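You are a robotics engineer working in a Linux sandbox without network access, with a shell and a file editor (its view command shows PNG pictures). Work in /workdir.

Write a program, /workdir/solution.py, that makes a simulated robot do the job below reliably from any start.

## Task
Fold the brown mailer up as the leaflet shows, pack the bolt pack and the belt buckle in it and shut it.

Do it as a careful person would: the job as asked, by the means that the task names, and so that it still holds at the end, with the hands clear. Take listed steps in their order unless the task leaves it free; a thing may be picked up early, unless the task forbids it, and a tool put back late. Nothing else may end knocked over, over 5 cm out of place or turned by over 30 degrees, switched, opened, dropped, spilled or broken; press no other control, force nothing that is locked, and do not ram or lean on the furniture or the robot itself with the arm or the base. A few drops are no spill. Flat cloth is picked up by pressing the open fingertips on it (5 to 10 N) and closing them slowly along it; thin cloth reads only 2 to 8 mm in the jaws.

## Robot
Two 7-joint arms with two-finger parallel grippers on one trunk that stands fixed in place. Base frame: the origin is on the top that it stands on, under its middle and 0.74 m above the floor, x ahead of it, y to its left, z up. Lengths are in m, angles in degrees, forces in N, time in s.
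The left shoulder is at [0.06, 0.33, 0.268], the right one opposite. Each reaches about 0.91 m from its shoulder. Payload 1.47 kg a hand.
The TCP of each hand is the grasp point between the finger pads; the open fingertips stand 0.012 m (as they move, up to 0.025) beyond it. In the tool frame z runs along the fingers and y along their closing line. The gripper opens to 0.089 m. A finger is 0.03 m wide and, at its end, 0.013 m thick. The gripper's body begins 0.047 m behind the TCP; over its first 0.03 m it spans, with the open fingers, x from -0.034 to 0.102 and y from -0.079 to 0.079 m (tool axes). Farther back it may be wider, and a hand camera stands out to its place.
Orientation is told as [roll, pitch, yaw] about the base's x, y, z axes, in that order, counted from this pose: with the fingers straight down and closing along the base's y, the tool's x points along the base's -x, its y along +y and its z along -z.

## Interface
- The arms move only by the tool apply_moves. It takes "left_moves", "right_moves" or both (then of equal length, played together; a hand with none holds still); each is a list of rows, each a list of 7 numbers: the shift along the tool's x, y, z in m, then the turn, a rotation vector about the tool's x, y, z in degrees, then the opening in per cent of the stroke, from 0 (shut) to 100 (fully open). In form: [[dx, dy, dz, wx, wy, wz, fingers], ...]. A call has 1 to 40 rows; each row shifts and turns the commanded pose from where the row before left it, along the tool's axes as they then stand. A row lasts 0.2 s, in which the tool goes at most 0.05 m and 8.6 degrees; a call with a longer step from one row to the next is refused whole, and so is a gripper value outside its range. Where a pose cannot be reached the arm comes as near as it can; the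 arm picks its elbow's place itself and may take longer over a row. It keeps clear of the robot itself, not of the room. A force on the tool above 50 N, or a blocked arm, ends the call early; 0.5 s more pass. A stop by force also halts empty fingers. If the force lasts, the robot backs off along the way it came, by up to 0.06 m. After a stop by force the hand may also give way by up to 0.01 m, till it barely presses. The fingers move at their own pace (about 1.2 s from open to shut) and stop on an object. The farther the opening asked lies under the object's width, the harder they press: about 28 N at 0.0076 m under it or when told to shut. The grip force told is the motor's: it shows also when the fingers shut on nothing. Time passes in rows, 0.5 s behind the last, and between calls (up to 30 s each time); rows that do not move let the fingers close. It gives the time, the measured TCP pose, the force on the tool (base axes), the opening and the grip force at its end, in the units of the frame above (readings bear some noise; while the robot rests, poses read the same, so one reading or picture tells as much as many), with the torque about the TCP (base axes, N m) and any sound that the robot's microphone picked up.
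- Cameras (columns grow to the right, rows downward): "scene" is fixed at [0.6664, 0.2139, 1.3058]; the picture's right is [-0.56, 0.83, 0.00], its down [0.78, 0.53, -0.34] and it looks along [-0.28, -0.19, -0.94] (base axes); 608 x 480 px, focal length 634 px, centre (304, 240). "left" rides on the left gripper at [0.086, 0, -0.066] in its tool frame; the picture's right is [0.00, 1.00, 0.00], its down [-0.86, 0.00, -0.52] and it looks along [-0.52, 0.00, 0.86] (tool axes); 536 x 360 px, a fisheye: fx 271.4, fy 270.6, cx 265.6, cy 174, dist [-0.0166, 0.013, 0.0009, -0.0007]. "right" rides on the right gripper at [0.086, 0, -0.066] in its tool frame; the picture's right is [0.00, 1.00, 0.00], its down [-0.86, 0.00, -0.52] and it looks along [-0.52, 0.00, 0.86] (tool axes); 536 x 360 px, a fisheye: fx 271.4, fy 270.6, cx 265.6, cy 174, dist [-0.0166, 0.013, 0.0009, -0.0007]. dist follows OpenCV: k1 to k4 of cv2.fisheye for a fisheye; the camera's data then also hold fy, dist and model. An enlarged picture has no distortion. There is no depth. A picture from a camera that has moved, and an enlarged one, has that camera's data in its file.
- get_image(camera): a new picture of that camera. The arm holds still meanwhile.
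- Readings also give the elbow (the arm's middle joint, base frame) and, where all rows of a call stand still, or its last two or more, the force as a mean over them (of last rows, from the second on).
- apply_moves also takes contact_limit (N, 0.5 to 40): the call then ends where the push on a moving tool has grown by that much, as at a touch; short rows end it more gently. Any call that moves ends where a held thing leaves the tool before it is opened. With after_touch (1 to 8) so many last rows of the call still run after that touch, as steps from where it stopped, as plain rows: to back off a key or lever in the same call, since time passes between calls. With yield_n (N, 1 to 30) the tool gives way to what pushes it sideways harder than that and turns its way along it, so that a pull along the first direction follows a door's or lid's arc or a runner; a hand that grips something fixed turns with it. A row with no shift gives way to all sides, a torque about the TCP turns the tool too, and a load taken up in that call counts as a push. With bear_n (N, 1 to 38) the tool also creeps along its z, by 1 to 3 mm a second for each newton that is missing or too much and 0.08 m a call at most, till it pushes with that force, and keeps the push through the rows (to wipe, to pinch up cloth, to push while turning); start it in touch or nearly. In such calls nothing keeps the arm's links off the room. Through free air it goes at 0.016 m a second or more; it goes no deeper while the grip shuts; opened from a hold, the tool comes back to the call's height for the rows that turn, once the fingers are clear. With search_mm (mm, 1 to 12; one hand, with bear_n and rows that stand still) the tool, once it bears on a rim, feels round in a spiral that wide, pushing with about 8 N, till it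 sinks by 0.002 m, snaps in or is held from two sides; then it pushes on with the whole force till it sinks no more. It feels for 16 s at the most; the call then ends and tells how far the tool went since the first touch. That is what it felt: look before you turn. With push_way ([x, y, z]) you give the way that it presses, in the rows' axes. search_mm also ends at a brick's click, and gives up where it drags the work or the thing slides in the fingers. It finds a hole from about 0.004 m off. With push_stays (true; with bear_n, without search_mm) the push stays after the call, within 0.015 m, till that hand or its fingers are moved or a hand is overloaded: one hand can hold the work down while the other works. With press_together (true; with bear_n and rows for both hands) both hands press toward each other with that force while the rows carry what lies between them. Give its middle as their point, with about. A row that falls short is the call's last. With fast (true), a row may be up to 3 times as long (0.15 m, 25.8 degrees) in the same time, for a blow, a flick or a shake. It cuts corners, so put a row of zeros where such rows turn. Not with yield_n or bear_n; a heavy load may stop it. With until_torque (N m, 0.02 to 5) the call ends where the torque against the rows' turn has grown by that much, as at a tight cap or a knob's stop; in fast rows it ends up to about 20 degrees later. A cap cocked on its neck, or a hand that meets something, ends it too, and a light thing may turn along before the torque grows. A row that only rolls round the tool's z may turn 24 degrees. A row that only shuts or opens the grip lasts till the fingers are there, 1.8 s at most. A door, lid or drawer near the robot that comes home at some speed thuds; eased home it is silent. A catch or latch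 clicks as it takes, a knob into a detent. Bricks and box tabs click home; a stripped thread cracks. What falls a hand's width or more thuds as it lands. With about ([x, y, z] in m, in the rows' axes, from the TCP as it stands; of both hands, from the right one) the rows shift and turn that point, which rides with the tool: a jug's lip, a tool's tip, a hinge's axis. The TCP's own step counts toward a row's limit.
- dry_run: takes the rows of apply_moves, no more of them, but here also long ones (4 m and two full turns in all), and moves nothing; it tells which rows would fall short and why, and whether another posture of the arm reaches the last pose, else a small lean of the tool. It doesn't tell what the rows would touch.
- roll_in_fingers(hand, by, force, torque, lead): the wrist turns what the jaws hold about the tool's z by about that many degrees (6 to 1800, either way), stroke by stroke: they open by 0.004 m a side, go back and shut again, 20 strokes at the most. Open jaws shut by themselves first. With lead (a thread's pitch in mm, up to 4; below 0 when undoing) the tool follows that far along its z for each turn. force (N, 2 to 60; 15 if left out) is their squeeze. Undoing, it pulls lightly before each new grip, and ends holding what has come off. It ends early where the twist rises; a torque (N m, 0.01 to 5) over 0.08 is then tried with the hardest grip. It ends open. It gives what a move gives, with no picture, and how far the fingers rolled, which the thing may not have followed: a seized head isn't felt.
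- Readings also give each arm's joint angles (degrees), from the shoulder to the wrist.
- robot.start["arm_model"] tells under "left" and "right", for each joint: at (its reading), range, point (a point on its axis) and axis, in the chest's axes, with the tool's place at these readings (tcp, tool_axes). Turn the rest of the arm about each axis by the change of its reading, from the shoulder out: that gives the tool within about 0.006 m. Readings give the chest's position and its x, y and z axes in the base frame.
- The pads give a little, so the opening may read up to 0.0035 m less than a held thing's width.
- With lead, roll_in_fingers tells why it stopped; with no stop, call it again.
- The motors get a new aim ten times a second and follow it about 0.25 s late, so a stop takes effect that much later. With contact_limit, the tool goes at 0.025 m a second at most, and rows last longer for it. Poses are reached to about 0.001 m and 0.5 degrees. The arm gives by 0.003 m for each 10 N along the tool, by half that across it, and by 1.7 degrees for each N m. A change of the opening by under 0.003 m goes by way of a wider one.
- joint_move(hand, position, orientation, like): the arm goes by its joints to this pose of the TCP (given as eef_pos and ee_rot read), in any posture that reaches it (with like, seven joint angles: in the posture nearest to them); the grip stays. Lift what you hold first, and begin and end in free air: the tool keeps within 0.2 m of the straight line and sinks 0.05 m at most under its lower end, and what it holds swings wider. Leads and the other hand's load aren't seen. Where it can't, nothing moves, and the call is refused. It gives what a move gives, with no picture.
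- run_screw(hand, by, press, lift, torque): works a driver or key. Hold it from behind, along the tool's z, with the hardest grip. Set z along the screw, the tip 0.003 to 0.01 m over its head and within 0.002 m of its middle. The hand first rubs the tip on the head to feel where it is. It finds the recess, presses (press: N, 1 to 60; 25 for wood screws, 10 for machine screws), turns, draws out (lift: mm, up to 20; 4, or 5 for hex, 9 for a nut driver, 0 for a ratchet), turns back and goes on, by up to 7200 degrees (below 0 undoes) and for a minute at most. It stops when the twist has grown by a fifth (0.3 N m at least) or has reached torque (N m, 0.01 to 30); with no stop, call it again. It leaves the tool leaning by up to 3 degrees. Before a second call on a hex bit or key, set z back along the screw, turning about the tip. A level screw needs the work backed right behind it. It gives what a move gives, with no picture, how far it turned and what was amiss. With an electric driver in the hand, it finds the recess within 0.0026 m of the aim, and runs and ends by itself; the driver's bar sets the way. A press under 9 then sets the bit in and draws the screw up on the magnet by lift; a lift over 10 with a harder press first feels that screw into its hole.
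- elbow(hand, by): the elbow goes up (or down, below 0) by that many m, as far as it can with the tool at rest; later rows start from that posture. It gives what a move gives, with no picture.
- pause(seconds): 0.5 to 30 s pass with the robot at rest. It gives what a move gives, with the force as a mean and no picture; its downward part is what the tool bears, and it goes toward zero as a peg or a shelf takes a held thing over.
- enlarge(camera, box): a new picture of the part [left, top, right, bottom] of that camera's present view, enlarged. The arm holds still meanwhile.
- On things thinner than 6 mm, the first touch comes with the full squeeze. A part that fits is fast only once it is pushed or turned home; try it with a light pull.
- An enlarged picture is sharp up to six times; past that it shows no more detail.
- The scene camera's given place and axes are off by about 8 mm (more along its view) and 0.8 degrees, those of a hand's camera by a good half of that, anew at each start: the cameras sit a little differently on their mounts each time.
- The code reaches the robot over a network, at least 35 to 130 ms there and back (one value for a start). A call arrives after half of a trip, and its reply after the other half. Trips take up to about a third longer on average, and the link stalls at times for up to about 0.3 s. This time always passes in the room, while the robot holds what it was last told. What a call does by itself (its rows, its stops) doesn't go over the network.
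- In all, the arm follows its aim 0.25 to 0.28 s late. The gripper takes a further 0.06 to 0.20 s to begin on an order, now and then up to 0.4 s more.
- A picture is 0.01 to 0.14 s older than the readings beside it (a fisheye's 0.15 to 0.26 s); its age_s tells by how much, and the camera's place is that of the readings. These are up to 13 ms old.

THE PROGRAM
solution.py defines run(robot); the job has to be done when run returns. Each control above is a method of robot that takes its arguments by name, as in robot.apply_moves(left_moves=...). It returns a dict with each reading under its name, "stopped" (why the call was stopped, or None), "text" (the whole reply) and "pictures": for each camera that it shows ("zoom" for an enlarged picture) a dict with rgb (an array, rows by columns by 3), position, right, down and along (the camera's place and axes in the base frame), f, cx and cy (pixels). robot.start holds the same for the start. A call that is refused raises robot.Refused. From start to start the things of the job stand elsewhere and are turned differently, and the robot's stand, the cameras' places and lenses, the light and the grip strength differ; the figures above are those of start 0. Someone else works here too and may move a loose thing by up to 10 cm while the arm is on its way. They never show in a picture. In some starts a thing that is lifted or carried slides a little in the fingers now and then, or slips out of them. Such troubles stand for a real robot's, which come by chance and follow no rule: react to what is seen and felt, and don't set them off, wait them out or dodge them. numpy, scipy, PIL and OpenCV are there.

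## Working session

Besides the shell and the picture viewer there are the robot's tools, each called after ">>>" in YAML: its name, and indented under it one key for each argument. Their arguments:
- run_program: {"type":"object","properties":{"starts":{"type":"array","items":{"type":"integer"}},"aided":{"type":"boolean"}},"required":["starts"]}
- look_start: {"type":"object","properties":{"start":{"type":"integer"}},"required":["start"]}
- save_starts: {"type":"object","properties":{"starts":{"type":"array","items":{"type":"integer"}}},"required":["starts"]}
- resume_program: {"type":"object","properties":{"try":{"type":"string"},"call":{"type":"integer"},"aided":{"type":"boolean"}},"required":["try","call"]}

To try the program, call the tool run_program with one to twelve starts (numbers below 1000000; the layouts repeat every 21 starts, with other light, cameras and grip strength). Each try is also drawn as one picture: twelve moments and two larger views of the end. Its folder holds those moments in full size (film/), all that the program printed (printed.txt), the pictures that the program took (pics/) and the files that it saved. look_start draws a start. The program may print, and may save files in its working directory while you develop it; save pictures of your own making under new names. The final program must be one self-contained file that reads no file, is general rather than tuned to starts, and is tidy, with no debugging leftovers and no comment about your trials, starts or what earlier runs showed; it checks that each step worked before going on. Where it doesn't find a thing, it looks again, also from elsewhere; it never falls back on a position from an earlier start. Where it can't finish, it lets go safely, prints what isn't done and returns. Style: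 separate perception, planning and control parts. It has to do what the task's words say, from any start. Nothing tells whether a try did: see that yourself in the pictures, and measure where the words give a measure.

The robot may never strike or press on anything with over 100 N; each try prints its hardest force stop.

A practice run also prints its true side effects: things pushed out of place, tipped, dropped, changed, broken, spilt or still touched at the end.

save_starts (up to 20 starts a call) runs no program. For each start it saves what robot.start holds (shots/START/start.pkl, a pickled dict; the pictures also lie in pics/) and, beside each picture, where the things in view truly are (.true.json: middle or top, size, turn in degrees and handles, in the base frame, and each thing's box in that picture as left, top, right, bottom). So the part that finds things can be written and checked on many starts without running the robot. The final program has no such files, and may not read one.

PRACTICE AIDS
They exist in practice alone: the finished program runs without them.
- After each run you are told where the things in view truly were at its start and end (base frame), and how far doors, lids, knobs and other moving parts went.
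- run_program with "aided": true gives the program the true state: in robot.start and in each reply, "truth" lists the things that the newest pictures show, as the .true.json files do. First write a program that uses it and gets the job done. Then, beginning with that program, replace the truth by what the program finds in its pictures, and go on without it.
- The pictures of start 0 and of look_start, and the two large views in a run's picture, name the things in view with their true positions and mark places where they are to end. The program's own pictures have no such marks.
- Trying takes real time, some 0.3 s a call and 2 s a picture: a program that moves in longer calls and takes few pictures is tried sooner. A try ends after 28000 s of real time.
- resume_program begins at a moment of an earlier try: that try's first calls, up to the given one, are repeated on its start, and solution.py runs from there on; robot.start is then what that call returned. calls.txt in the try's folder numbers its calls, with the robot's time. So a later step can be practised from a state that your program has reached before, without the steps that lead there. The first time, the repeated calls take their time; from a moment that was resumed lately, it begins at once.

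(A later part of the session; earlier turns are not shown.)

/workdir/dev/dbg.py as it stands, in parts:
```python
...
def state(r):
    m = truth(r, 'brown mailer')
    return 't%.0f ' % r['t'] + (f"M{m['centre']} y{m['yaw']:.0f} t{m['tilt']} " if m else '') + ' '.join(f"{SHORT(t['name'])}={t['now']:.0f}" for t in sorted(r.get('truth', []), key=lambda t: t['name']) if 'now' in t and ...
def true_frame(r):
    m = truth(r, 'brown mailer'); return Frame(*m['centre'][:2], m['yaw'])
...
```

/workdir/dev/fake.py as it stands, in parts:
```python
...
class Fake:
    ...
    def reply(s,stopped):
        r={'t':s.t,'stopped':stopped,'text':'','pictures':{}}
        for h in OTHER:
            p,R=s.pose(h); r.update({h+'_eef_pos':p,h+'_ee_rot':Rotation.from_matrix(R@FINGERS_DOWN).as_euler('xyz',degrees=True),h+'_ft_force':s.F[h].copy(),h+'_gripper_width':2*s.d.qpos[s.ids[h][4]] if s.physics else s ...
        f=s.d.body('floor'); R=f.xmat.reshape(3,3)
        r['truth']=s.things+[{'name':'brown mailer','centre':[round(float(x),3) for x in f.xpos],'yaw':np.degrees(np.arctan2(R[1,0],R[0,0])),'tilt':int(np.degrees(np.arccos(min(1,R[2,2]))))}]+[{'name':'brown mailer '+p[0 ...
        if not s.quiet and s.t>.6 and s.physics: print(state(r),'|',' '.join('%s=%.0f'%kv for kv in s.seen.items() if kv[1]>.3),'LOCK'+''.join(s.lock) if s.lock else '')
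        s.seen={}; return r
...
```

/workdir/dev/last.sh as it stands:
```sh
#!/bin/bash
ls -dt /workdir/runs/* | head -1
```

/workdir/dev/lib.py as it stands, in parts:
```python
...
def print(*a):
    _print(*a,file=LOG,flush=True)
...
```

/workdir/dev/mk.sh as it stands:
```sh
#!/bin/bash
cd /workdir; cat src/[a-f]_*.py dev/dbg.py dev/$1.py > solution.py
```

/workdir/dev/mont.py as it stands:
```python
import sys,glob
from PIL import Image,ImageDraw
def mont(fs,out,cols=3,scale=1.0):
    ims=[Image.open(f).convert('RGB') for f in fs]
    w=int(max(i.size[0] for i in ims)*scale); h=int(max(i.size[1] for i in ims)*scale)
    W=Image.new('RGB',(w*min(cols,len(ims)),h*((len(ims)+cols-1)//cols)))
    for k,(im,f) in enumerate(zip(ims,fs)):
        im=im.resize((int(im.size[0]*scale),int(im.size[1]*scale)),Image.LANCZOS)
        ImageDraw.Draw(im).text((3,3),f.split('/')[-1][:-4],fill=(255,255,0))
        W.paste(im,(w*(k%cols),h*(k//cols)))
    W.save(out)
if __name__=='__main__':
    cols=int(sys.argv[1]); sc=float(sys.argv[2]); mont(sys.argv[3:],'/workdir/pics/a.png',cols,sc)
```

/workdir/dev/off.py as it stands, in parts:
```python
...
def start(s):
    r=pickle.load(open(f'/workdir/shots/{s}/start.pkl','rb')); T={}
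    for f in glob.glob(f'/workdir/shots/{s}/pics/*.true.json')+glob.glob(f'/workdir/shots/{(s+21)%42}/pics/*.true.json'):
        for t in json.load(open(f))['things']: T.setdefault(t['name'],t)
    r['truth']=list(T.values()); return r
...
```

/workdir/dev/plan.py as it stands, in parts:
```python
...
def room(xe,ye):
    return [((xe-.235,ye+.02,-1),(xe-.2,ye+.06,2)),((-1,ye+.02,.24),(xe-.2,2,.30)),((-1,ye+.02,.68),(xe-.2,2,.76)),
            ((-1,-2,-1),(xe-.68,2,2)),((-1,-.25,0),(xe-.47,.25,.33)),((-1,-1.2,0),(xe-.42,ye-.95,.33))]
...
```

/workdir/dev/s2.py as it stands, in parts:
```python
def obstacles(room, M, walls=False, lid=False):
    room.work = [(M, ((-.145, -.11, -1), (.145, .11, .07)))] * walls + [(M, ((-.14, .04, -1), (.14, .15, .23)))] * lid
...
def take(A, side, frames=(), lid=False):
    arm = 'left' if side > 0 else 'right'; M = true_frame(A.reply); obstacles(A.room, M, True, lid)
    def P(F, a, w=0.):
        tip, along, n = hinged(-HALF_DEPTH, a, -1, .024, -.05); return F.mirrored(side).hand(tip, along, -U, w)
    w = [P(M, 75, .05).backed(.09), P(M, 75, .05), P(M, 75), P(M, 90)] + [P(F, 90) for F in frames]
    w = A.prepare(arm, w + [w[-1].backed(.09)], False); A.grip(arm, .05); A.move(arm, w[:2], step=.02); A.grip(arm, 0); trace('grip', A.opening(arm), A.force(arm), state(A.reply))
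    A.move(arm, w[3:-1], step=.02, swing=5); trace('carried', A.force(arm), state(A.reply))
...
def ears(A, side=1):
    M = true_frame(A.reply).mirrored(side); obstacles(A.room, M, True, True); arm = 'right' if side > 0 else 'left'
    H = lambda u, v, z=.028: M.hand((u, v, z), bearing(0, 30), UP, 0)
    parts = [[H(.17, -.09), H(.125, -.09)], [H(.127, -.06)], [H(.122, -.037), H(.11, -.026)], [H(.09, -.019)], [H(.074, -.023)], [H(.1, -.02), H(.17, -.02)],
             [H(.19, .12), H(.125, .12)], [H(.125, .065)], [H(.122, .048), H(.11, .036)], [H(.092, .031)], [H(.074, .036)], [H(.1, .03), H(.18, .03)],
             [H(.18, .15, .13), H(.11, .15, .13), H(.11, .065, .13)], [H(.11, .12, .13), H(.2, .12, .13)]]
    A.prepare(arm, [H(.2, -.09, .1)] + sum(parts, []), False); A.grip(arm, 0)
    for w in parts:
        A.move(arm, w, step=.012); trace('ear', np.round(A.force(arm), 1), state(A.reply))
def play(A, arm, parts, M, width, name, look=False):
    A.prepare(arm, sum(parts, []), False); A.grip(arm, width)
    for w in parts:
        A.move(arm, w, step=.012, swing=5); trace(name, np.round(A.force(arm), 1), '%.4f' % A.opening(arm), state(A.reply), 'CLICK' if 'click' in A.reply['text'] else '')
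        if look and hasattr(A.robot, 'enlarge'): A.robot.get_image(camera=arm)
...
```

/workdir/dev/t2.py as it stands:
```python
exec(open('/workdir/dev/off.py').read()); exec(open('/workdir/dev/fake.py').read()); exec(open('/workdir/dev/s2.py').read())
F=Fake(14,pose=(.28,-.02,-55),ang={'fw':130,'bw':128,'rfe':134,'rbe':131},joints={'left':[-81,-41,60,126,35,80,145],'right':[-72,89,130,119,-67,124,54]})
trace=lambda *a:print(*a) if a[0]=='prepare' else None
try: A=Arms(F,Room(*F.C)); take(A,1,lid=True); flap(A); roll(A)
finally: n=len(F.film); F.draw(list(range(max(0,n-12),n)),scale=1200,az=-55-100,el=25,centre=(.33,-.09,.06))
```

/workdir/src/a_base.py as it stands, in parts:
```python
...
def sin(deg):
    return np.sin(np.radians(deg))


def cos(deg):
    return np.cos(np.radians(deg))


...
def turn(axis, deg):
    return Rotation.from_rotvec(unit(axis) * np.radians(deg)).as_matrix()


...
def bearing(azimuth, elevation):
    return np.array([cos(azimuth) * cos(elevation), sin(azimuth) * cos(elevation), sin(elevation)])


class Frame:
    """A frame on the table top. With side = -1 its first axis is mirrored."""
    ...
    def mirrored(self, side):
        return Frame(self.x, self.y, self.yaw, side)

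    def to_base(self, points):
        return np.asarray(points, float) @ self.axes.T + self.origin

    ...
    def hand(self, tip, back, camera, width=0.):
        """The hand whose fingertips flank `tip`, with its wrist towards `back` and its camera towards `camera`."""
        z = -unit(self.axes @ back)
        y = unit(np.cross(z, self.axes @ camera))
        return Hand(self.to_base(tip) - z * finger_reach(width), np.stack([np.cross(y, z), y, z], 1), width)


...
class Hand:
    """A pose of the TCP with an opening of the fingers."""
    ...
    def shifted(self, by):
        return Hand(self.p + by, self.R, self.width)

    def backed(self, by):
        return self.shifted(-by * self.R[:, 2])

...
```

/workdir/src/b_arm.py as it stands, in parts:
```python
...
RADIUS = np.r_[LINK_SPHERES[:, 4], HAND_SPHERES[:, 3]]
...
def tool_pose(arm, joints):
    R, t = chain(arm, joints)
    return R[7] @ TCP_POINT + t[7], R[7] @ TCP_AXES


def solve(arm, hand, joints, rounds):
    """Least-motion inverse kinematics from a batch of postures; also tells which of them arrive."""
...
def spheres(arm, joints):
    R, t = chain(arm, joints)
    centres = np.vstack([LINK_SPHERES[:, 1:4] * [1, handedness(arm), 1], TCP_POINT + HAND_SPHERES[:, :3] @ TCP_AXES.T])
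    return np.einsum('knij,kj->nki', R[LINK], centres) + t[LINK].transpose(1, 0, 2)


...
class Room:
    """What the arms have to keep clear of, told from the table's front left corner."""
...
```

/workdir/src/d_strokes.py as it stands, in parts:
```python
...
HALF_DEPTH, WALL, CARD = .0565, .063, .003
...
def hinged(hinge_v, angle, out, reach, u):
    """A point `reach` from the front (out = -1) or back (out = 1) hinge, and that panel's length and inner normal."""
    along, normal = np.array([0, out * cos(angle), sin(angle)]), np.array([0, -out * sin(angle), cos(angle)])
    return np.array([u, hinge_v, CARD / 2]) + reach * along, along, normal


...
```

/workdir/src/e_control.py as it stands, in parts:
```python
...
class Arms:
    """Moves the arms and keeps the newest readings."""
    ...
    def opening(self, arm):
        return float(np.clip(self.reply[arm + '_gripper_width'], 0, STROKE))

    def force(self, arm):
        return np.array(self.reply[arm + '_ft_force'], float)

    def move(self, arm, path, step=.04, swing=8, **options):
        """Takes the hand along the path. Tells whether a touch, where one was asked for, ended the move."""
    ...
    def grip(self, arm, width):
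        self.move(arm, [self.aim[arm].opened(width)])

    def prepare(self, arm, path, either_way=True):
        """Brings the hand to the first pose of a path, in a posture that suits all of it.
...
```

>>> resume_program:
  try: "019_start14"
  call: 90
  aided: true

```text
start 14: the program crashed; ended at 196 s after 20 calls; force stops 0; side effects: kit box front is still touched; kit box right inner is still touched; picture: runs/020_start14/film.png
truly, at the start (base frame, m): brown mailer middle [0.216, 0.062, 0.002], turned 71.0 degrees; bolt pack middle [0.129, -0.211, 0.009], turned -74.0 degrees; brown mailer inside top [0.213, 0.063, 0.003], turned 71.0 degrees; belt buckle middle [0.263, 0.376, 0.011], turned 87.0 degrees; brown mailer front wall middle [0.299, 0.033, 0.002], turned to 0.0 degrees (shut 90.0, open 0.0); brown mailer left front ear middle [0.261, -0.075, 0.002], turned to -0.0 degrees (shut 90.0, open 0.0); brown mailer right front ear middle [0.336, 0.142, 0.002], turned to -0.0 degrees (shut 90.0, open 0.0); brown mailer left outer wall middle [0.175, -0.056, 0.002], turned to -0.0 degrees (shut 90.0, open 0.0); brown mailer left wall top middle [0.164, -0.089, 0.002], turned to 0.0 degrees (shut 90.0, open 0.0); brown mailer left inner wall middle [0.153, -0.122, 0.002], turned to 0.0 degrees (shut 90.0, open 0.0); brown mailer right outer wall middle [0.257, 0.18, 0.002], turned to -0.0 degrees (shut 90.0, open 0.0); brown mailer right inner wall middle [0.28, 0.245, 0.002], turned to 0.0 degrees (shut 90.0, open 0.0); brown mailer right wall top middle [0.269, 0.213, 0.002], turned to 0.0 degrees (shut 90.0, open 0.0); brown mailer back wall middle [0.133, 0.091, 0.002], turned to -0.0 degrees (shut 90.0, open 0.0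); brown mailer left back ear middle [0.097, -0.018, 0.002], turned to 0.0 degrees (shut 90.0, open 0.0); brown mailer right back ear middle [0.172, 0.199, 0.002], turned to 0.0 degrees (shut 90.0, open 0.0)
truly, at the end (base frame, m): brown mailer middle [0.273, -0.005, 0.002], turned -54.0 degrees; bolt pack middle [0.129, -0.211, 0.009], turned -74.0 degrees; brown mailer inside top [0.276, -0.003, 0.003], turned -54.0 degrees; belt buckle middle [0.263, 0.376, 0.011], turned 87.0 degrees; brown mailer right inner wall middle [0.347, -0.108, 0.042], turned to 9.4 degrees (shut 90.0, open 0.0); brown mailer front wall middle [0.226, -0.039, 0.033], turned to 87.6 degrees (shut 90.0, open 0.0); brown mailer right front ear middle [0.303, -0.106, 0.033], turned to 67.4 degrees (shut 90.0, open 0.0); brown mailer right wall top middle [0.362, -0.129, 0.019], turned to 116.1 degrees (shut 90.0, open 0.0); brown mailer left front ear middle [0.159, 0.054, 0.032], turned to -0.0 degrees (shut 90.0, open 0.0); brown mailer right outer wall middle [0.345, -0.106, 0.009], turned to 13.5 degrees (shut 90.0, open 0.0); brown mailer right back ear middle [0.374, -0.049, 0.04], turned to 78.3 degrees (shut 90.0, open 0.0); brown mailer left outer wall middle [0.2, 0.096, 0.002], turned to 0.6 degrees (shut 90.0, open 0.0); brown mailer left wall top middle [0.179, 0.125, 0.003], turned to 0.3 degrees (shut 90.0, open 0.0); brown mailer back wall middle [0.335, 0.04, 0.026], turned to 50.8 degrees (shut 90.0, open 0.0); brown mailer right lid wing middle [0.44, -0.014, 0.094], turned to 1.4 degrees (shut 90.0, open 0.0); brown mailer left back ear middle [0.267, 0.132, 0.025], turned to 0.1 degrees (shut 90.0, open 0.0)
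truly, parts that move: brown mailer front wall turns from 90 (shut) to 0 (open) degrees: 0 at the start, -0.1 to 130.7 on the way, 87.6 at the end; brown mailer left front ear turns from 90 (shut) to 0 (open) degrees: -0 at the start, -0 to 0.1 on the way, -0 at the end; brown mailer right front ear turns from 90 (shut) to 0 (open) degrees: -0 at the start, -0 to 125.2 on the way, 67.4 at the end; brown mailer left outer wall turns from 90 (shut) to 0 (open) degrees: -0 at the start, -0 to 2.4 on the way, 0.6 at the end; brown mailer left wall top turns from 90 (shut) to 0 (open) degrees: 0 at the start, 0 to 0.3 on the way, 0.3 at the end; brown mailer left inner wall turns from 90 (shut) to 0 (open) degrees: 0 at the start, 0 to 0.1 on the way, 0.1 at the end; brown mailer right outer wall turns from 90 (shut) to 0 (open) degrees: -0 at the start, -1.3 to 74.5 on the way, 13.5 at the end; brown mailer right inner wall turns from 90 (shut) to 0 (open) degrees: 0 at the start, 0 to 30.9 on the way, 9.4 at the end
Traceback (most recent call last):
  File "solution.py", line 505, in run
    A = Arms(robot, Room(*corner)); flap(A); roll(A)
                                             ~~~~^^^
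  File "solution.py", line 503, in roll
    play(A, arm, [[H(.21, .13, 28), H(.195, .07, 28)], [H(.16, .072, 28), H(.13, .08, 32)], [H(.1, .087, 38)], [H(.075, .086, 43)], [H(.058, .08, 47)], [H(.049, .066, 60)], [H(.052, .046, 78, .048)], [H(.062, .032, 90, .036)], [H(.072, .027, 90, .025)], [H(.09, .025, 90, 0)], [H(.075, .025, 90, .03)], [H(.075, .1, 90, .03)]], M, .06, 'roll', True)
    ~~~~^^^^^^^^^^^^^^^^^^^^^^^^^^^^^^^^^^^^^^^^^^^^^^^^^^^^^^^^^^^^^^^^^^^^^^^^^^^^^^^^^^^^^^^^^^^^^^^^^^^^^^^^^^^^^^^^^^^^^^^^^^^^^^^^^^^^^^^^^^^^^^^^^^^^^^^^^^^^^^^^^^^^^^^^^^^^^^^^^^^^^^^^^^^^^^^^^^^^^^^^^^^^^^^^^^^^^^^^^^^^^^^^^^^^^^^^^^^^^^^^^^^^^^^^^^^^^^^^^^^^^^^^^^^^^^^^^^^^^^^^^^^^^^^^^^^^^^^^^^^^^^^^^^^^^^^^^^^^^^^^^^^^^^^^^^^^^^^^^^^^^
  File "solution.py", line 489, in play
    A.move(arm, w, step=.012, swing=5); trace(name, np.round(A.force(arm), 1), '%.4f' % A.opening(arm), state(A.reply), 'CLICK' if 'click' in A.reply['text'] else '')
    ~~~~~~^^^^^^^^^^^^^^^^^^^^^^^^^^^^
  File "solution.py", line 360, in move
    raise Trouble(f'the {arm} arm did not get through: {stopped or "it fell short"}')
<run_path>.Trouble: the right arm did not get through: it fell short
```

```bash
cd /workdir && cut -c1-150 runs/020_start14/log.txt; ls runs/020_start14/pics runs/020_start14/film; python dev/mont.py 3 .75 $(ls runs/020_start14/pics/*right.png | tail -6)
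```

```text
prepare right [-50.  60.  42. 101.  23.  97. -47.] 0.029 1
bend [ 0.3  0.3 -0.5] 0.0299 t169 M[0.277, -0.016, 0.003] y-55 t2 bw=61 fw=88 rbe=62 rfe=62 
bend [-0.4 -0.6 -0.7] 0.0032 t171 M[0.277, -0.016, 0.004] y-55 t0 bw=61 fw=90 rbe=62 rfe=62 row=-1 
bend [ 2.7 -0.9  3.7] 0.0026 t176 M[0.274, -0.014, 0.003] y-55 t1 bw=54 fw=89 rbe=79 rfe=88 riw=4 rlw=1 row=74 rwt=6 
bend [ 2.3 -0.4  2.3] 0.0026 t178 M[0.276, -0.016, 0.004] y-55 t1 bw=54 fw=89 rbe=62 rfe=63 riw=31 rlw=1 row=6 rwt=53 
bend [10.6 -5.5 -3.7] 0.0034 t180 M[0.278, -0.015, 0.007] y-56 t3 bw=54 fw=82 low=2 rbe=62 rfe=66 riw=9 rlw=1 row=24 rwt=47 
bend [ 0.3 -0.6 -0.7] 0.0401 t181 M[0.28, -0.017, 0.007] y-55 t3 bw=54 fw=87 low=2 rbe=62 rfe=65 riw=21 rlw=1 row=14 rwt=43 
bend [-0.2 -0.2 -0.2] 0.0401 t182 M[0.277, -0.016, 0.005] y-55 t2 bw=54 fw=88 low=2 rbe=62 rfe=64 riw=11 rlw=1 row=10 rwt=24 
prepare right [-46.  28.  40. 122.  28.  81. 126.] 0.005 1
roll [-0.5  0.1 -0.5] 0.0601 t190 M[0.277, -0.016, 0.005] y-55 t2 bw=54 fw=88 low=2 rbe=62 rfe=65 riw=11 row=10 rwt=24 
roll [ 1.8 -2.2 -0.6] 0.0605 t192 M[0.277, -0.015, 0.005] y-55 t2 bw=54 fw=88 low=2 rbe=62 rfe=65 riw=11 rlw=1 row=11 rwt=29 
roll [ 3.7 -3.1  1.2] 0.0608 t193 M[0.276, -0.013, 0.004] y-55 t2 bw=54 fw=87 low=1 rbe=62 rfe=66 riw=18 rlw=1 row=13 rwt=98 
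roll [ 6.1 -6.4  2.4] 0.0613 t194 M[0.274, -0.009, 0.003] y-54 t1 bw=51 fw=87 rbe=78 rfe=66 riw=14 rlw=1 row=14 rwt=112 
runs/020_start14/film:
00_0s.png
01_17s.png
02_28s.png
03_46s.png
04_59s.png
05_82s.png
06_94s.png
07_111s.png
08_124s.png
09_147s.png
10_169s.png
11_196s.png

runs/020_start14/pics:
115_zoom.json
115_zoom.png
131_right.json
131_right.png
133_right.json
133_right.png
135_right.json
135_right.png
137_right.json
137_right.png
```

View /workdir/pics/a.png

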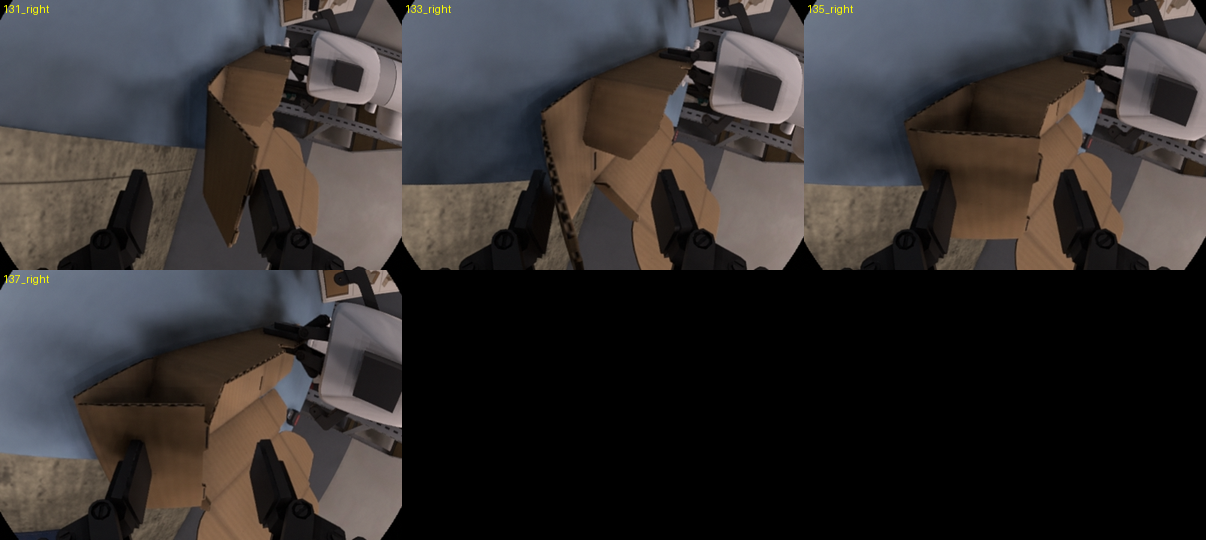

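```bash
cd /workdir && python - <<'E'
p='dev/s2.py'; s=open(p).read()
a=s.index('def play(')
s=s[:a]+'''def lean(A, side, by):
    arm = 'left' if side > 0 else 'right'; M = true_frame(A.reply); p = M.to_base((0, -HALF_DEPTH, CARD / 2)); h = A.aim[arm]
    R = turn(M.axes[:, 0], -by); A.move(arm, [Hand(p + R @ (h.p - p), R @ h.R, 0)], swing=5); trace('lean', state(A.reply))
def play(A, arm, parts, M, width, name, look=False):
    A.prepare(arm, sum([w for w in parts if not callable(w)], []), False); A.grip(arm, width)
    for w in parts:
        if callable(w): w(); continue
        A.move(arm, w, step=.012, swing=5); trace(name, np.round(A.force(arm), 1), '%.4f' % A.opening(arm), state(A.reply), 'CLICK' if 'click' in A.reply['text'] else '')
        if look and hasattr(A.robot, 'enlarge'): A.robot.get_image(camera=arm)
def flap(A, side=1):
    M = true_frame(A.reply).mirrored(side); obstacles(A.room, M, True); arm = 'right' if side > 0 else 'left'
    D = lambda a: bearing(0, a)
    def P(a, f, w=0.):
        tip = np.array([.0933, 0, .0015]) + .0629 * D(a) + .0068 * D(a + .75 * f) + .033 * D(a + f)
        return M.hand(tip, D(a + f), V, w)
    lean(A, side, -22)
    play(A, arm, [[P(0, 0, .03).backed(.05).shifted((0, 0, .1)), P(0, 0, .03).backed(.05), P(0, 0, .03)], [P(0, 0)], [P(a / 8, a) for a in range(10, 81, 10)], [P(a, 90 - a) for a in range(20, 51, 10)], [P(a, 90 - a) for a in range(60, 81, 10)],
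             [P(60, 28), P(42, 38)], [P(42, 38, .04)], [P(42, 38, .04).backed(.06)]], M, .03, 'bend')
def roll(A, side=1):
    M = true_frame(A.reply).mirrored(side); obstacles(A.room, M, True); arm = 'right' if side > 0 else 'left'
    def H(u, z, e, w=.06, v=-.015):
        tip = np.array([u, v, z]) - w / 2 * np.array([-sin(e), 0, cos(e)]); return M.hand(tip, bearing(0, e), -V, w)
    play(A, arm, [[H(.23, .13, 28), H(.205, .066, 28)], [H(.16, .072, 28), H(.13, .08, 32)], [H(.1, .087, 38)], lambda: lean(A, side, 21), [H(.075, .086, 43)], [H(.058, .08, 47)], [H(.049, .066, 60)], [H(.052, .046, 78, .048)], [H(.062, .032, 90, .036)], [H(.072, .027, 90, .025)], [H(.09, .025, 90, 0)], [H(.075, .025, 90, .03)], [H(.075, .1, 90, .03)]], M, .06, 'roll', True)
def run(robot, corner=(.36, .54)):
    A = Arms(robot, Room(*corner)); A.aim['left'].width = 0
    try: ears(A); flap(A); roll(A)
    except Trouble as e: trace(e, state(A.reply))
'''
s=s.replace("[H(.074, -.023)]","[H(.0715, -.024)]").replace("[H(.074, .036)]","[H(.071, .038)]")
open(p,'w').write(s)
E
time python dev/t2.py 2>&1 | sed 's/[lr]\.[fpad]*[+-]1:fw=[0-9]* *//g' | cut -c1-150 | tail -24 | head -16; dev/mk.sh s2; grep -n -B1 -A1 "joint_move" runs/019_start14/calls.txt | tail -8
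```

```text
t17 M[0.279, -0.02, 0.002] y-55 t0 bw=59 fw=67 rbe=65 rfe=67 | 
t20 M[0.279, -0.02, 0.002] y-55 t0 bw=59 fw=67 rbe=65 rfe=67 | 
t21 M[0.279, -0.02, 0.003] y-55 t0 bw=57 fw=68 rbe=65 rfe=67 | r.pad+1:riw=8 r.pad-1:riw=8 
t26 M[0.279, -0.02, 0.003] y-55 t0 bw=59 fw=68 rbe=65 rfe=67 riw=28 row=9 rwt=53 | r.pad+1:riw=18 r.pad-1:riw=15 
t28 M[0.279, -0.02, 0.003] y-55 t0 bw=59 fw=68 rbe=65 rfe=69 riw=12 row=48 rwt=30 | r.pad+1:riw=14 r.pad-1:riw=14 
t29 M[0.278, -0.02, 0.002] y-55 t0 bw=56 fw=68 rbe=82 rfe=85 row=78 rwt=12 | r.pad+1:riw=11 r.pad-1:riw=13 
t30 M[0.279, -0.02, 0.002] y-55 t0 bw=58 fw=68 rbe=66 rfe=68 riw=12 row=41 rwt=26 | r.pad+1:riw=13 r.pad-1:riw=14 
t31 M[0.279, -0.02, 0.002] y-55 t0 bw=59 fw=67 rbe=66 rfe=67 riw=12 row=37 rwt=24 | r.pad+1:riw=8 r.pad-1:riw=8 
t33 M[0.279, -0.02, 0.002] y-55 t0 bw=59 fw=67 rbe=65 rfe=67 riw=11 row=36 rwt=24 | 
prepare right [-46.  31.  38. 118.  25.  83. 127.] 0.015 1
t36 M[0.279, -0.02, 0.002] y-55 t0 bw=59 fw=67 rbe=65 rfe=67 riw=11 row=36 rwt=24 | 
t38 M[0.279, -0.02, 0.002] y-55 t0 bw=59 fw=67 rbe=65 rfe=67 riw=11 row=36 rwt=24 | 
t40 M[0.279, -0.02, 0.002] y-55 t0 bw=58 fw=67 rbe=66 rfe=72 riw=17 row=53 rwt=34 | r.f+1:riw=2 
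t41 M[0.279, -0.02, 0.002] y-55 t0 bw=55 fw=67 rbe=78 rfe=81 riw=17 row=72 rwt=36 | r.f+1:riw=2 
t42 M[0.279, -0.019, 0.002] y-55 t0 bw=56 fw=88 rbe=76 rfe=88 riw=20 row=68 rwt=40 | r.f+1:riw=2 
t43 M[0.279, -0.019, 0.002] y-55 t0 bw=55 fw=88 rbe=86 rfe=89 riw=20 row=85 rwt=40 | r.f+1:riw=1 r.pad+1:riw=2 
67:67 113.1 s joint_move
68:68 117.8 s joint_move
69:69 119.2 s joint_move
70-70 120.8 s apply_moves
--
73-73 125.8 s apply_moves
74:74 129.7 s joint_move
75-75 131.8 s apply_moves
real	0m10.973s
user	0m10.827s
sys	0m0.262s
```

>>> resume_program:
  try: "019_start14"
  call: 73
  aided: true

```text
start 14: the program ran to its end; ended at 203 s after 45 calls; force stops 0; side effects: kit box front is still touched; kit box right inner is still touched; picture: runs/021_start14/film.png
truly, at the start (base frame, m): brown mailer middle [0.216, 0.062, 0.002], turned 71.0 degrees; bolt pack middle [0.129, -0.211, 0.009], turned -74.0 degrees; brown mailer inside top [0.213, 0.063, 0.003], turned 71.0 degrees; belt buckle middle [0.263, 0.376, 0.011], turned 87.0 degrees; brown mailer front wall middle [0.299, 0.033, 0.002], turned to 0.0 degrees (shut 90.0, open 0.0); brown mailer left front ear middle [0.261, -0.075, 0.002], turned to -0.0 degrees (shut 90.0, open 0.0); brown mailer right front ear middle [0.336, 0.142, 0.002], turned to -0.0 degrees (shut 90.0, open 0.0); brown mailer left outer wall middle [0.175, -0.056, 0.002], turned to -0.0 degrees (shut 90.0, open 0.0); brown mailer left wall top middle [0.164, -0.089, 0.002], turned to 0.0 degrees (shut 90.0, open 0.0); brown mailer left inner wall middle [0.153, -0.122, 0.002], turned to 0.0 degrees (shut 90.0, open 0.0); brown mailer right outer wall middle [0.257, 0.18, 0.002], turned to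 -0.0 degrees (shut 90.0, open 0.0); brown mailer right inner wall middle [0.28, 0.245, 0.002], turned to 0.0 degrees (shut 90.0, open 0.0); brown mailer right wall top middle [0.269, 0.213, 0.002], turned to 0.0 degrees (shut 90.0, open 0.0); brown mailer back wall middle [0.133, 0.091, 0.002], turned to -0.0 degrees (shut 90.0, open 0.0); brown mailer left back ear middle [0.097, -0.018, 0.002], turned to 0.0 degrees (shut 90.0, open 0.0); brown mailer right back ear middle [0.172, 0.199, 0.002], turned to 0.0 degrees (shut 90.0, open 0.0)
truly, at the end (base frame, m): brown mailer middle [0.277, -0.013, 0.003], turned -55.0 degrees; bolt pack middle [0.129, -0.211, 0.009], turned -74.0 degrees; brown mailer inside top [0.28, -0.011, 0.004], turned -55.0 degrees; belt buckle middle [0.263, 0.376, 0.011], turned 87.0 degrees; brown mailer right inner wall middle [0.314, -0.066, 0.061], turned to 101.6 degrees (shut 90.0, open 0.0); brown mailer right wall top middle [0.331, -0.091, 0.068], turned to 9.9 degrees (shut 90.0, open 0.0); brown mailer right front ear middle [0.302, -0.106, 0.032], turned to 89.4 degrees (shut 90.0, open 0.0); brown mailer right outer wall middle [0.331, -0.09, 0.033], turned to 89.1 degrees (shut 90.0, open 0.0); brown mailer front wall middle [0.23, -0.046, 0.034], turned to 88.5 degrees (shut 90.0, open 0.0); brown mailer left front ear middle [0.165, 0.048, 0.035], turned to 0.0 degrees (shut 90.0, open 0.0); brown mailer right back ear middle [0.373, -0.057, 0.041], turned to 88.9 degrees (shut 90.0, open 0.0); brown mailer left outer wall middle [0.206, 0.09, 0.005], turned to 0.3 degrees (shut 90.0, open 0.0); brown mailer back wall middle [0.339, 0.03, 0.029], turned to 54.8 degrees (shut 90.0, open 0.0); brown mailer left wall top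 middle [0.186, 0.118, 0.006], turned to -0.0 degrees (shut 90.0, open 0.0); brown mailer right lid wing middle [0.44, -0.03, 0.098], turned to 1.4 degrees (shut 90.0, open 0.0); brown mailer left back ear middle [0.272, 0.123, 0.029], turned to 0.1 degrees (shut 90.0, open 0.0)
truly, parts that move: brown mailer front wall turns from 90 (shut) to 0 (open) degrees: 0 at the start, -0.1 to 130.7 on the way, 88.5 at the end; brown mailer left front ear turns from 90 (shut) to 0 (open) degrees: -0 at the start, -0 to -0 on the way, 0 at the end; brown mailer right front ear turns from 90 (shut) to 0 (open) degrees: -0 at the start, -0 to 138.5 on the way, 89.4 at the end; brown mailer left outer wall turns from 90 (shut) to 0 (open) degrees: -0 at the start, -0 to 0.3 on the way, 0.3 at the end; brown mailer left wall top turns from 90 (shut) to 0 (open) degrees: 0 at the start, 0 to 0 on the way, -0 at the end; brown mailer left inner wall turns from 90 (shut) to 0 (open) degrees: 0 at the start, 0 to 0 on the way, -0 at the end; brown mailer right outer wall turns from 90 (shut) to 0 (open) degrees: -0 at the start, -2.2 to 90.4 on the way, 89.1 at the end; brown mailer right inner wall turns from 90 (shut) to 0 (open) degrees: 0 at the start, 0 to 101.6 on the way, 101.6 at the end
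```

```bash
cd /workdir && cut -c1-150 runs/021_start14/log.txt | tail -24;  python dev/mont.py 3 .75 $(ls runs/021_start14/pics/*right.png | tail -5) runs/021_start14/film/11*
```

```text
ear [-0.2 -0.9  0.3] t148 M[0.276, -0.015, 0.003] y-55 t2 bw=78 fw=88 rbe=104 rfe=70
ear [-0.3 -0.1  0.6] t149 M[0.276, -0.015, 0.003] y-55 t2 bw=60 fw=88 rbe=136 rfe=70
ear [ 0.6 -0.4  0.9] t151 M[0.276, -0.015, 0.003] y-55 t2 bw=56 fw=88 rbe=68 rfe=70
ear [ 0.6  0.2 -0.1] t158 M[0.276, -0.016, 0.003] y-55 t1 bw=92 fw=88 l=2 rbe=68 rfe=70 rlw=3
ear [-0.3 -0.3 -1.3] t161 M[0.276, -0.015, 0.003] y-55 t2 bw=61 fw=88 l=1 rbe=68 rfe=70 rlw=2
lean t162 M[0.276, -0.015, 0.004] y-55 t2 bw=58 fw=66 rbe=68 rfe=69 rlw=1
prepare right [-50.  60.  42. 102.  24.  97. -47.] 0.028 1
bend [ 0.9  0.9 -0.5] 0.0301 t170 M[0.276, -0.015, 0.003] y-55 t2 bw=58 fw=66 rbe=68 rfe=69 
bend [-0.4 -0.3  0.1] 0.0030 t171 M[0.276, -0.015, 0.004] y-55 t1 bw=57 fw=68 rbe=68 rfe=69 riw=1 row=-2 
bend [ 2.  -3.1  1.2] 0.0030 t176 M[0.275, -0.014, 0.004] y-55 t0 bw=57 fw=68 rbe=68 rfe=69 riw=64 rlw=1 row=12 rwt=15 
bend [ 1.2 -2.4  1. ] 0.0030 t178 M[0.275, -0.014, 0.003] y-55 t1 bw=57 fw=68 rbe=68 rfe=70 riw=36 rlw=1 row=50 rwt=5 
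bend [ 1.1 -1.5  2.2] 0.0030 t179 M[0.276, -0.015, 0.003] y-55 t1 bw=55 fw=68 rbe=83 rfe=85 riw=13 rlw=1 row=79 rwt=-2 
bend [ 1.2 -1.6  2. ] 0.0028 t181 M[0.276, -0.015, 0.003] y-55 t1 bw=55 fw=68 rbe=68 rfe=69 riw=34 rlw=1 row=44 rwt=2 
bend [0.3 0.2 0.3] 0.0399 t182 M[0.276, -0.015, 0.003] y-55 t2 bw=55 fw=66 rbe=68 rfe=69 riw=30 rlw=1 row=38 rwt=2 
bend [0.  0.1 0.3] 0.0399 t183 M[0.276, -0.015, 0.003] y-55 t2 bw=55 fw=66 rbe=68 rfe=69 riw=30 rlw=1 row=36 rwt=1 
prepare right [-48.  81.  72.  87. 164. -81. -15.] 0.014 3
roll [-0.2  0.   0.6] 0.0600 t192 M[0.276, -0.015, 0.003] y-55 t2 bw=55 fw=66 rbe=68 rfe=69 riw=30 row=36 rwt=1 
roll [ 1.   0.  -0.1] 0.0600 t194 M[0.276, -0.015, 0.003] y-55 t2 bw=55 fw=66 rbe=70 rfe=75 riw=34 rlw=1 row=60 rwt=3 
roll [ 1.1 -0.9  0.3] 0.0600 t195 M[0.276, -0.015, 0.003] y-55 t2 bw=54 fw=67 rbe=83 rfe=85 riw=37 rlw=1 row=80 rwt=4 
lean t197 M[0.276, -0.015, 0.003] y-55 t2 bw=54 fw=87 rbe=82 rfe=88 riw=40 rlw=1 row=78 rwt=5
roll [ 1.2 -1.7  1.5] 0.0600 t198 M[0.276, -0.014, 0.003] y-55 t2 bw=54 fw=87 rbe=91 rfe=90 riw=46 rlw=1 row=90 rwt=8 
roll [ 0.8 -1.9  2.5] 0.0604 t199 M[0.276, -0.014, 0.003] y-55 t2 bw=54 fw=87 rbe=91 rfe=90 riw=66 rlw=1 row=90 rwt=15 
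roll [ 0.3 -0.6  2.2] 0.0602 t200 M[0.277, -0.015, 0.003] y-55 t2 bw=54 fw=87 rbe=91 rfe=90 riw=87 rlw=1 row=90 rwt=14 
the right arm did not get through: it fell short t203 M[0.277, -0.013, 0.003] y-55 t1 bw=55 fw=88 rbe=89 rfe=89 riw=102 rlw=1 row=89 rwt=10
```

View /workdir/pics/a.png

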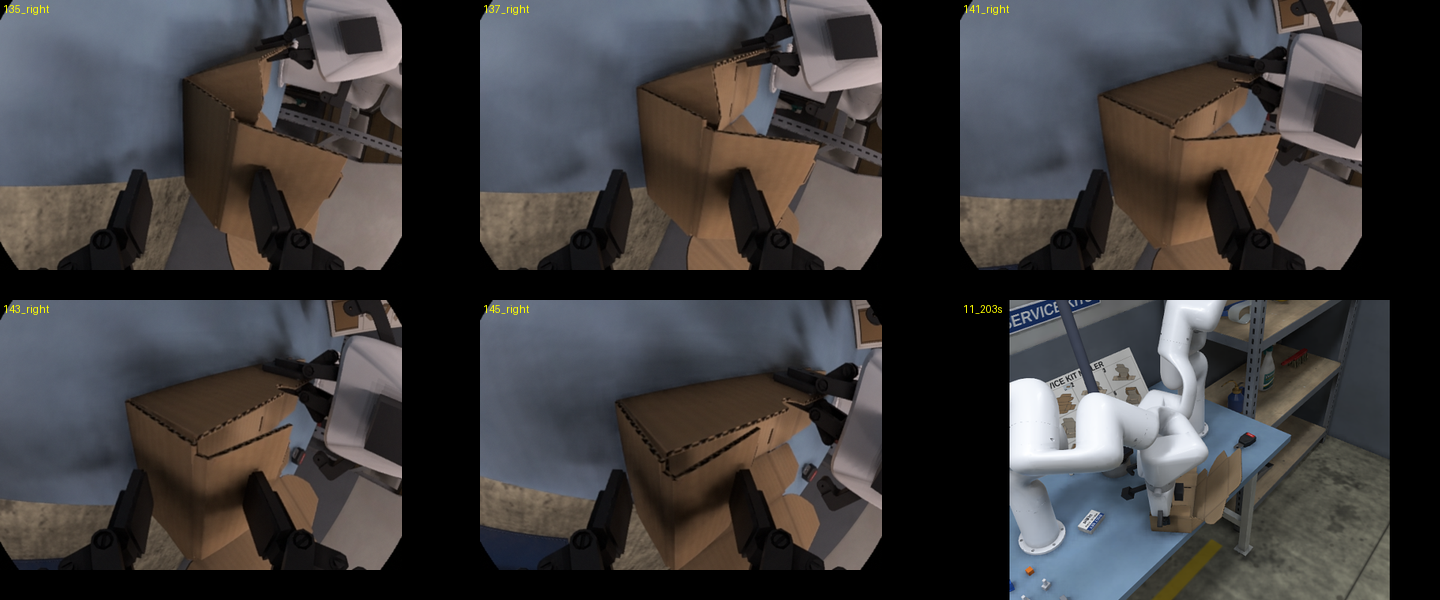

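```bash
cd /workdir && tail -5 runs/021_start14/calls.txt; cat > dev/e7.py <<'E'
def run(robot):
    trace(robot.start['text'])
E
dev/mk.sh e7
```

```text
114 199.3 s apply_moves
115 199.3 s get_image
116 200.5 s apply_moves
117 200.6 s get_image
118 202.6 s apply_moves
```

```bash
cd /workdir && python - <<'E'
p='dev/s2.py'; s=open(p).read()
s=s.replace("except Trouble as e: trace(e, state(A.reply))","except Trouble as e: trace(e, state(A.reply), A.reply['text'][:900])")
open(p,'w').write(s)
E
cat > dev/e7.py <<'E'
def run(robot):
    trace(robot.start['text'][:1500])
    trace(robot.dry_run(right_moves=[[0,0,.01,0,0,0,50]]*3)['text'][:600])
    trace(robot.dry_run(right_moves=[[0,0,0,6,0,0,50]]*3)['text'][:600])
    trace(robot.dry_run(right_moves=[[0,0,0,-6,0,0,50]]*3)['text'][:600])
E
dev/mk.sh e7
```

```text
(no output)
```

>>> resume_program:
  try: "021_start14"
  call: 118

```text
start 14: the program ran to its end; ended at 203 s after 3 calls; force stops 0; side effects: kit box front is still touched; kit box right inner is still touched; picture: runs/022_start14/film.png
truly, at the start (base frame, m): brown mailer middle [0.216, 0.062, 0.002], turned 71.0 degrees; bolt pack middle [0.129, -0.211, 0.009], turned -74.0 degrees; brown mailer inside top [0.213, 0.063, 0.003], turned 71.0 degrees; belt buckle middle [0.263, 0.376, 0.011], turned 87.0 degrees; brown mailer front wall middle [0.299, 0.033, 0.002], turned to 0.0 degrees (shut 90.0, open 0.0); brown mailer left front ear middle [0.261, -0.075, 0.002], turned to -0.0 degrees (shut 90.0, open 0.0); brown mailer right front ear middle [0.336, 0.142, 0.002], turned to -0.0 degrees (shut 90.0, open 0.0); brown mailer left outer wall middle [0.175, -0.056, 0.002], turned to -0.0 degrees (shut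 90.0, open 0.0); brown mailer left wall top middle [0.164, -0.089, 0.002], turned to 0.0 degrees (shut 90.0, open 0.0); brown mailer left inner wall middle [0.153, -0.122, 0.002], turned to 0.0 degrees (shut 90.0, open 0.0); brown mailer right outer wall middle [0.257, 0.18, 0.002], turned to -0.0 degrees (shut 90.0, open 0.0); brown mailer right inner wall middle [0.28, 0.245, 0.002], turned to 0.0 degrees (shut 90.0, open 0.0); brown mailer right wall top middle [0.269, 0.213, 0.002], turned to 0.0 degrees (shut 90.0, open 0.0); brown mailer back wall middle [0.133, 0.091, 0.002], turned to -0.0 degrees (shut 90.0, open 0.0); brown mailer left back ear middle [0.097, -0.018, 0.002], turned to 0.0 degrees (shut 90.0, open 0.0); brown mailer right back ear middle [0.172, 0.199, 0.002], turned to 0.0 degrees (shut 90.0, open 0.0)
truly, at the end (base frame, m): brown mailer middle [0.277, -0.013, 0.003], turned -55.0 degrees; bolt pack middle [0.129, -0.211, 0.009], turned -74.0 degrees; brown mailer inside top [0.28, -0.011, 0.004], turned -55.0 degrees; belt buckle middle [0.263, 0.376, 0.011], turned 87.0 degrees; brown mailer right inner wall middle [0.314, -0.067, 0.06], turned to 102.2 degrees (shut 90.0, open 0.0); brown mailer right wall top middle [0.331, -0.091, 0.068], turned to 9.7 degrees (shut 90.0, open 0.0); brown mailer right front ear middle [0.303, -0.106, 0.032], turned to 89.4 degrees (shut 90.0, open 0.0); brown mailer right outer wall middle [0.331, -0.091, 0.033], turned to 89.2 degrees (shut 90.0, open 0.0); brown mailer front wall middle [0.231, -0.046, 0.034], turned to 88.7 degrees (shut 90.0, open 0.0); brown mailer left front ear middle [0.165, 0.048, 0.035], turned to 0.0 degrees (shut 90.0, open 0.0); brown mailer right back ear middle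 [0.373, -0.058, 0.041], turned to 89.0 degrees (shut 90.0, open 0.0); brown mailer left outer wall middle [0.206, 0.089, 0.005], turned to 0.4 degrees (shut 90.0, open 0.0); brown mailer back wall middle [0.339, 0.029, 0.029], turned to 54.9 degrees (shut 90.0, open 0.0); brown mailer left wall top middle [0.186, 0.118, 0.006], turned to -0.0 degrees (shut 90.0, open 0.0); brown mailer right lid wing middle [0.44, -0.03, 0.099], turned to 1.4 degrees (shut 90.0, open 0.0); brown mailer left back ear middle [0.272, 0.123, 0.029], turned to 0.1 degrees (shut 90.0, open 0.0)
truly, parts that move: brown mailer front wall turns from 90 (shut) to 0 (open) degrees: 0 at the start, 0 to 88.7 on the way, 88.7 at the end; brown mailer left front ear turns from 90 (shut) to 0 (open) degrees: -0 at the start, -0 to -0 on the way, 0 at the end; brown mailer right front ear turns from 90 (shut) to 0 (open) degrees: -0 at the start, -0 to 138.7 on the way, 89.4 at the end; brown mailer left outer wall turns from 90 (shut) to 0 (open) degrees: -0 at the start, -0 to 0.4 on the way, 0.4 at the end; brown mailer left wall top turns from 90 (shut) to 0 (open) degrees: 0 at the start, 0 to 0 on the way, -0 at the end; brown mailer left inner wall turns from 90 (shut) to 0 (open) degrees: 0 at the start, 0 to 0 on the way, -0 at the end; brown mailer right outer wall turns from 90 (shut) to 0 (open) degrees: -0 at the start, -1.4 to 90.4 on the way, 89.2 at the end; brown mailer right inner wall turns from 90 (shut) to 0 (open) degrees: 0 at the start, 0 to 102.2 on the way, 102.2 at the end
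```

```bash
cd /workdir && cat $(dev/last.sh)/log.txt
```

```text
t: 202.9
left_eef_pos: [0.205, -0.0108, 0.0485]
left_ee_rot: [1.1, 0.7, -55.1]
left_ft_force: [3.9, -2.9, -8.7]
left_wrist_torque: [0.43, 0.17, -0.12]
left_gripper_width: 0.0033
left_grasp_force: 25.1
left_joint angles: [0.8, 6.0, 65.1, 148.4, -12.6, 30.6, -158.3]
left_elbow: [0.1123, 0.2823, 0.5551]
right_eef_pos: [0.3077, -0.0859, 0.0715]
right_ee_rot: [13.1, 0.0, 35.4]
right_ft_force: [-7.1, 1.2, 20.3]
right_wrist_torque: [0.43, 0.44, 0.11]
right_gripper_width: 0.0514
right_grasp_force: 7.6
right_joint angles: [-18.3, 35.1, 68.0, 124.2, 150.7, -42.5, 31.4]
right_elbow: [0.249, -0.3419, 0.4962]
right joints allow a turn about the tool's z of: [160.0, -240.0]
chest position: [-0.0002, -0.0001, 0.268]
chest axes: [[1.0, 0.0, 0.0001], [0.0, 1.0, 0.0], [-0.0001, 0.0, 1.0]]
every row is in reach
right hand would fall short: row 2, 3 (row 2: the arm would meet the other arm; short by 0.0 m and 5.0 degrees; no clear posture reaches the last pose from here; it does with the tool turned by [3.0, 15.0, -1.0] degrees about the base axes)
every row is in reach
```

```bash
cd /workdir && cat > dev/t3.py <<'E'
exec(open('/workdir/dev/off.py').read())
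L=np.array([0.8,6,65.1,148.4,-12.6,30.6,-158.3]); R=np.array([-18.3,35.1,68,124.2,150.7,-42.5,31.4])
p,Q=tool_pose('right',R)
for a in(0,7):
    q=solve('right',Hand(p[0],Q[0]@turn((1,0,0),a),0),R,20)[0]
    A,B=spheres('right',q)[0],spheres('left',L)[0]; d=np.linalg.norm(A[:,None]-B,axis=2)-RADIUS[:,None]-RADIUS
    for k in np.argsort(d.ravel())[:5]: i,j=divmod(k,len(B)); print(a,i-29,j-29,'%.3f'%d[i,j],end=' | ')
    print()
E
python dev/t3.py
python - <<'E'
p='/workdir/dev/s2.py'; s=open(p).read()
s=s.replace("tip, along, n = hinged(-HALF_DEPTH, a, -1, .024, -.05); return F.mirrored(side).hand(tip, along, -U, w)","tip, along, n = hinged(-HALF_DEPTH, a, -1, .026, -.04); return F.mirrored(side).hand(tip, along * cos(22) - U * sin(22), -U, w)")
s=s.replace(".0629 * D(a) + .0068 * D(a + .75 * f)","(.0629 - .004 * f / 80) * D(a) + .0068 * D(a + f)")
s=s.replace("""    try: ears(A); flap(A); roll(A)""","""    try: take(A, 1, [Frame(A.room.front - .08, -.03, -55)], True); ears(A); flap(A); roll(A)""").replace("; A.aim['left'].width = 0","")
open(p,'w').write(s)
E
time python dev/t2.py 2>&1 | sed 's/[lr]\.[fpad]*[+-]1:fw=[0-9]* *//g' | cut -c1-150 | tail -25; dev/mk.sh s2; sed -n 64,68p runs/019_start14/calls.txt
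```

```text
0 3 9 0.005 | 0 5 9 0.010 | 0 1 9 0.014 | 0 3 1 0.022 | 0 3 0 0.026 | 
7 5 9 0.006 | 7 3 9 0.007 | 7 1 9 0.007 | 7 3 1 0.014 | 7 -6 -3 0.019 | 
  File "/workdir/dev/t2.py", line 5, in <module>
    finally: n=len(F.film); F.draw(list(range(max(0,n-12),n)),scale=1200,az=-55-100,el=25,centre=(.33,-.09,.06))
                            ~~~~~~^^^^^^^^^^^^^^^^^^^^^^^^^^^^^^^^^^^^^^^^^^^^^^^^^^^^^^^^^^^^^^^^^^^^^^^^^^^^^^
  File "<string>", line 143, in draw
    save_handler(self, fp, filename)
    ~~~~~~~~~~~~^^^^^^^^^^^^^^^^^^^^
    ImageFile._save(
    ~~~~~~~~~~~~~~~^
        single_im,
        ^^^^^^^^^^
        cast(IO[bytes], _idat(fp, chunk)),
        ^^^^^^^^^^^^^^^^^^^^^^^^^^^^^^^^^^
        [ImageFile._Tile("zip", (0, 0) + single_im.size, 0, rawmode)],
        ^^^^^^^^^^^^^^^^^^^^^^^^^^^^^^^^^^^^^^^^^^^^^^^^^^^^^^^^^^^^^^
    )
    ^
    _encode_tile(im, fp, tile, bufsize, None, exc)
    ~~~~~~~~~~~~^^^^^^^^^^^^^^^^^^^^^^^^^^^^^^^^^^
    encoder.setimage(im.im, extents)
    ~~~~~~~~~~~~~~~~^^^^^^^^^^^^^^^^
ValueError: cannot write empty image
64 108.9 s apply_moves
65 110.3 s apply_moves
66 111.3 s apply_moves
67 113.1 s joint_move
68 117.8 s joint_move
real	0m0.963s
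user	0m0.946s
sys	0m0.117s
```

```bash
cd /workdir && sed -i 's/finally: n=len(F.film); F.draw/except Trouble as e: print(e)\nn=len(F.film); n and F.draw/' dev/t2.py; python dev/t2.py 2>&1 | cut -c1-250 | head
```

```text
  why -0.004 [ 19. -55.  75. 159.  50.  38. 173.] [ 23. -46.  58. 165.  59.  34. 156.] J6min 1 J4 156-165 lim 2 fix4=0.021@1/10:s-10 fix6=-0.004@0/10:s-3 fix7=0.011@1/10:s4 self=0.017@7/10:s-8
  why -0.004 [ 20. -53.  74. 160.  47.  36. 175.] [ 24. -46.  58. 165.  59.  34. 156.] J6min 3 J4 157-165 lim 0 fix6=-0.004@0/10:s-3 fix7=0.011@1/10:s4 self=0.016@6/10:s-8
the left arm finds no way to its work
```

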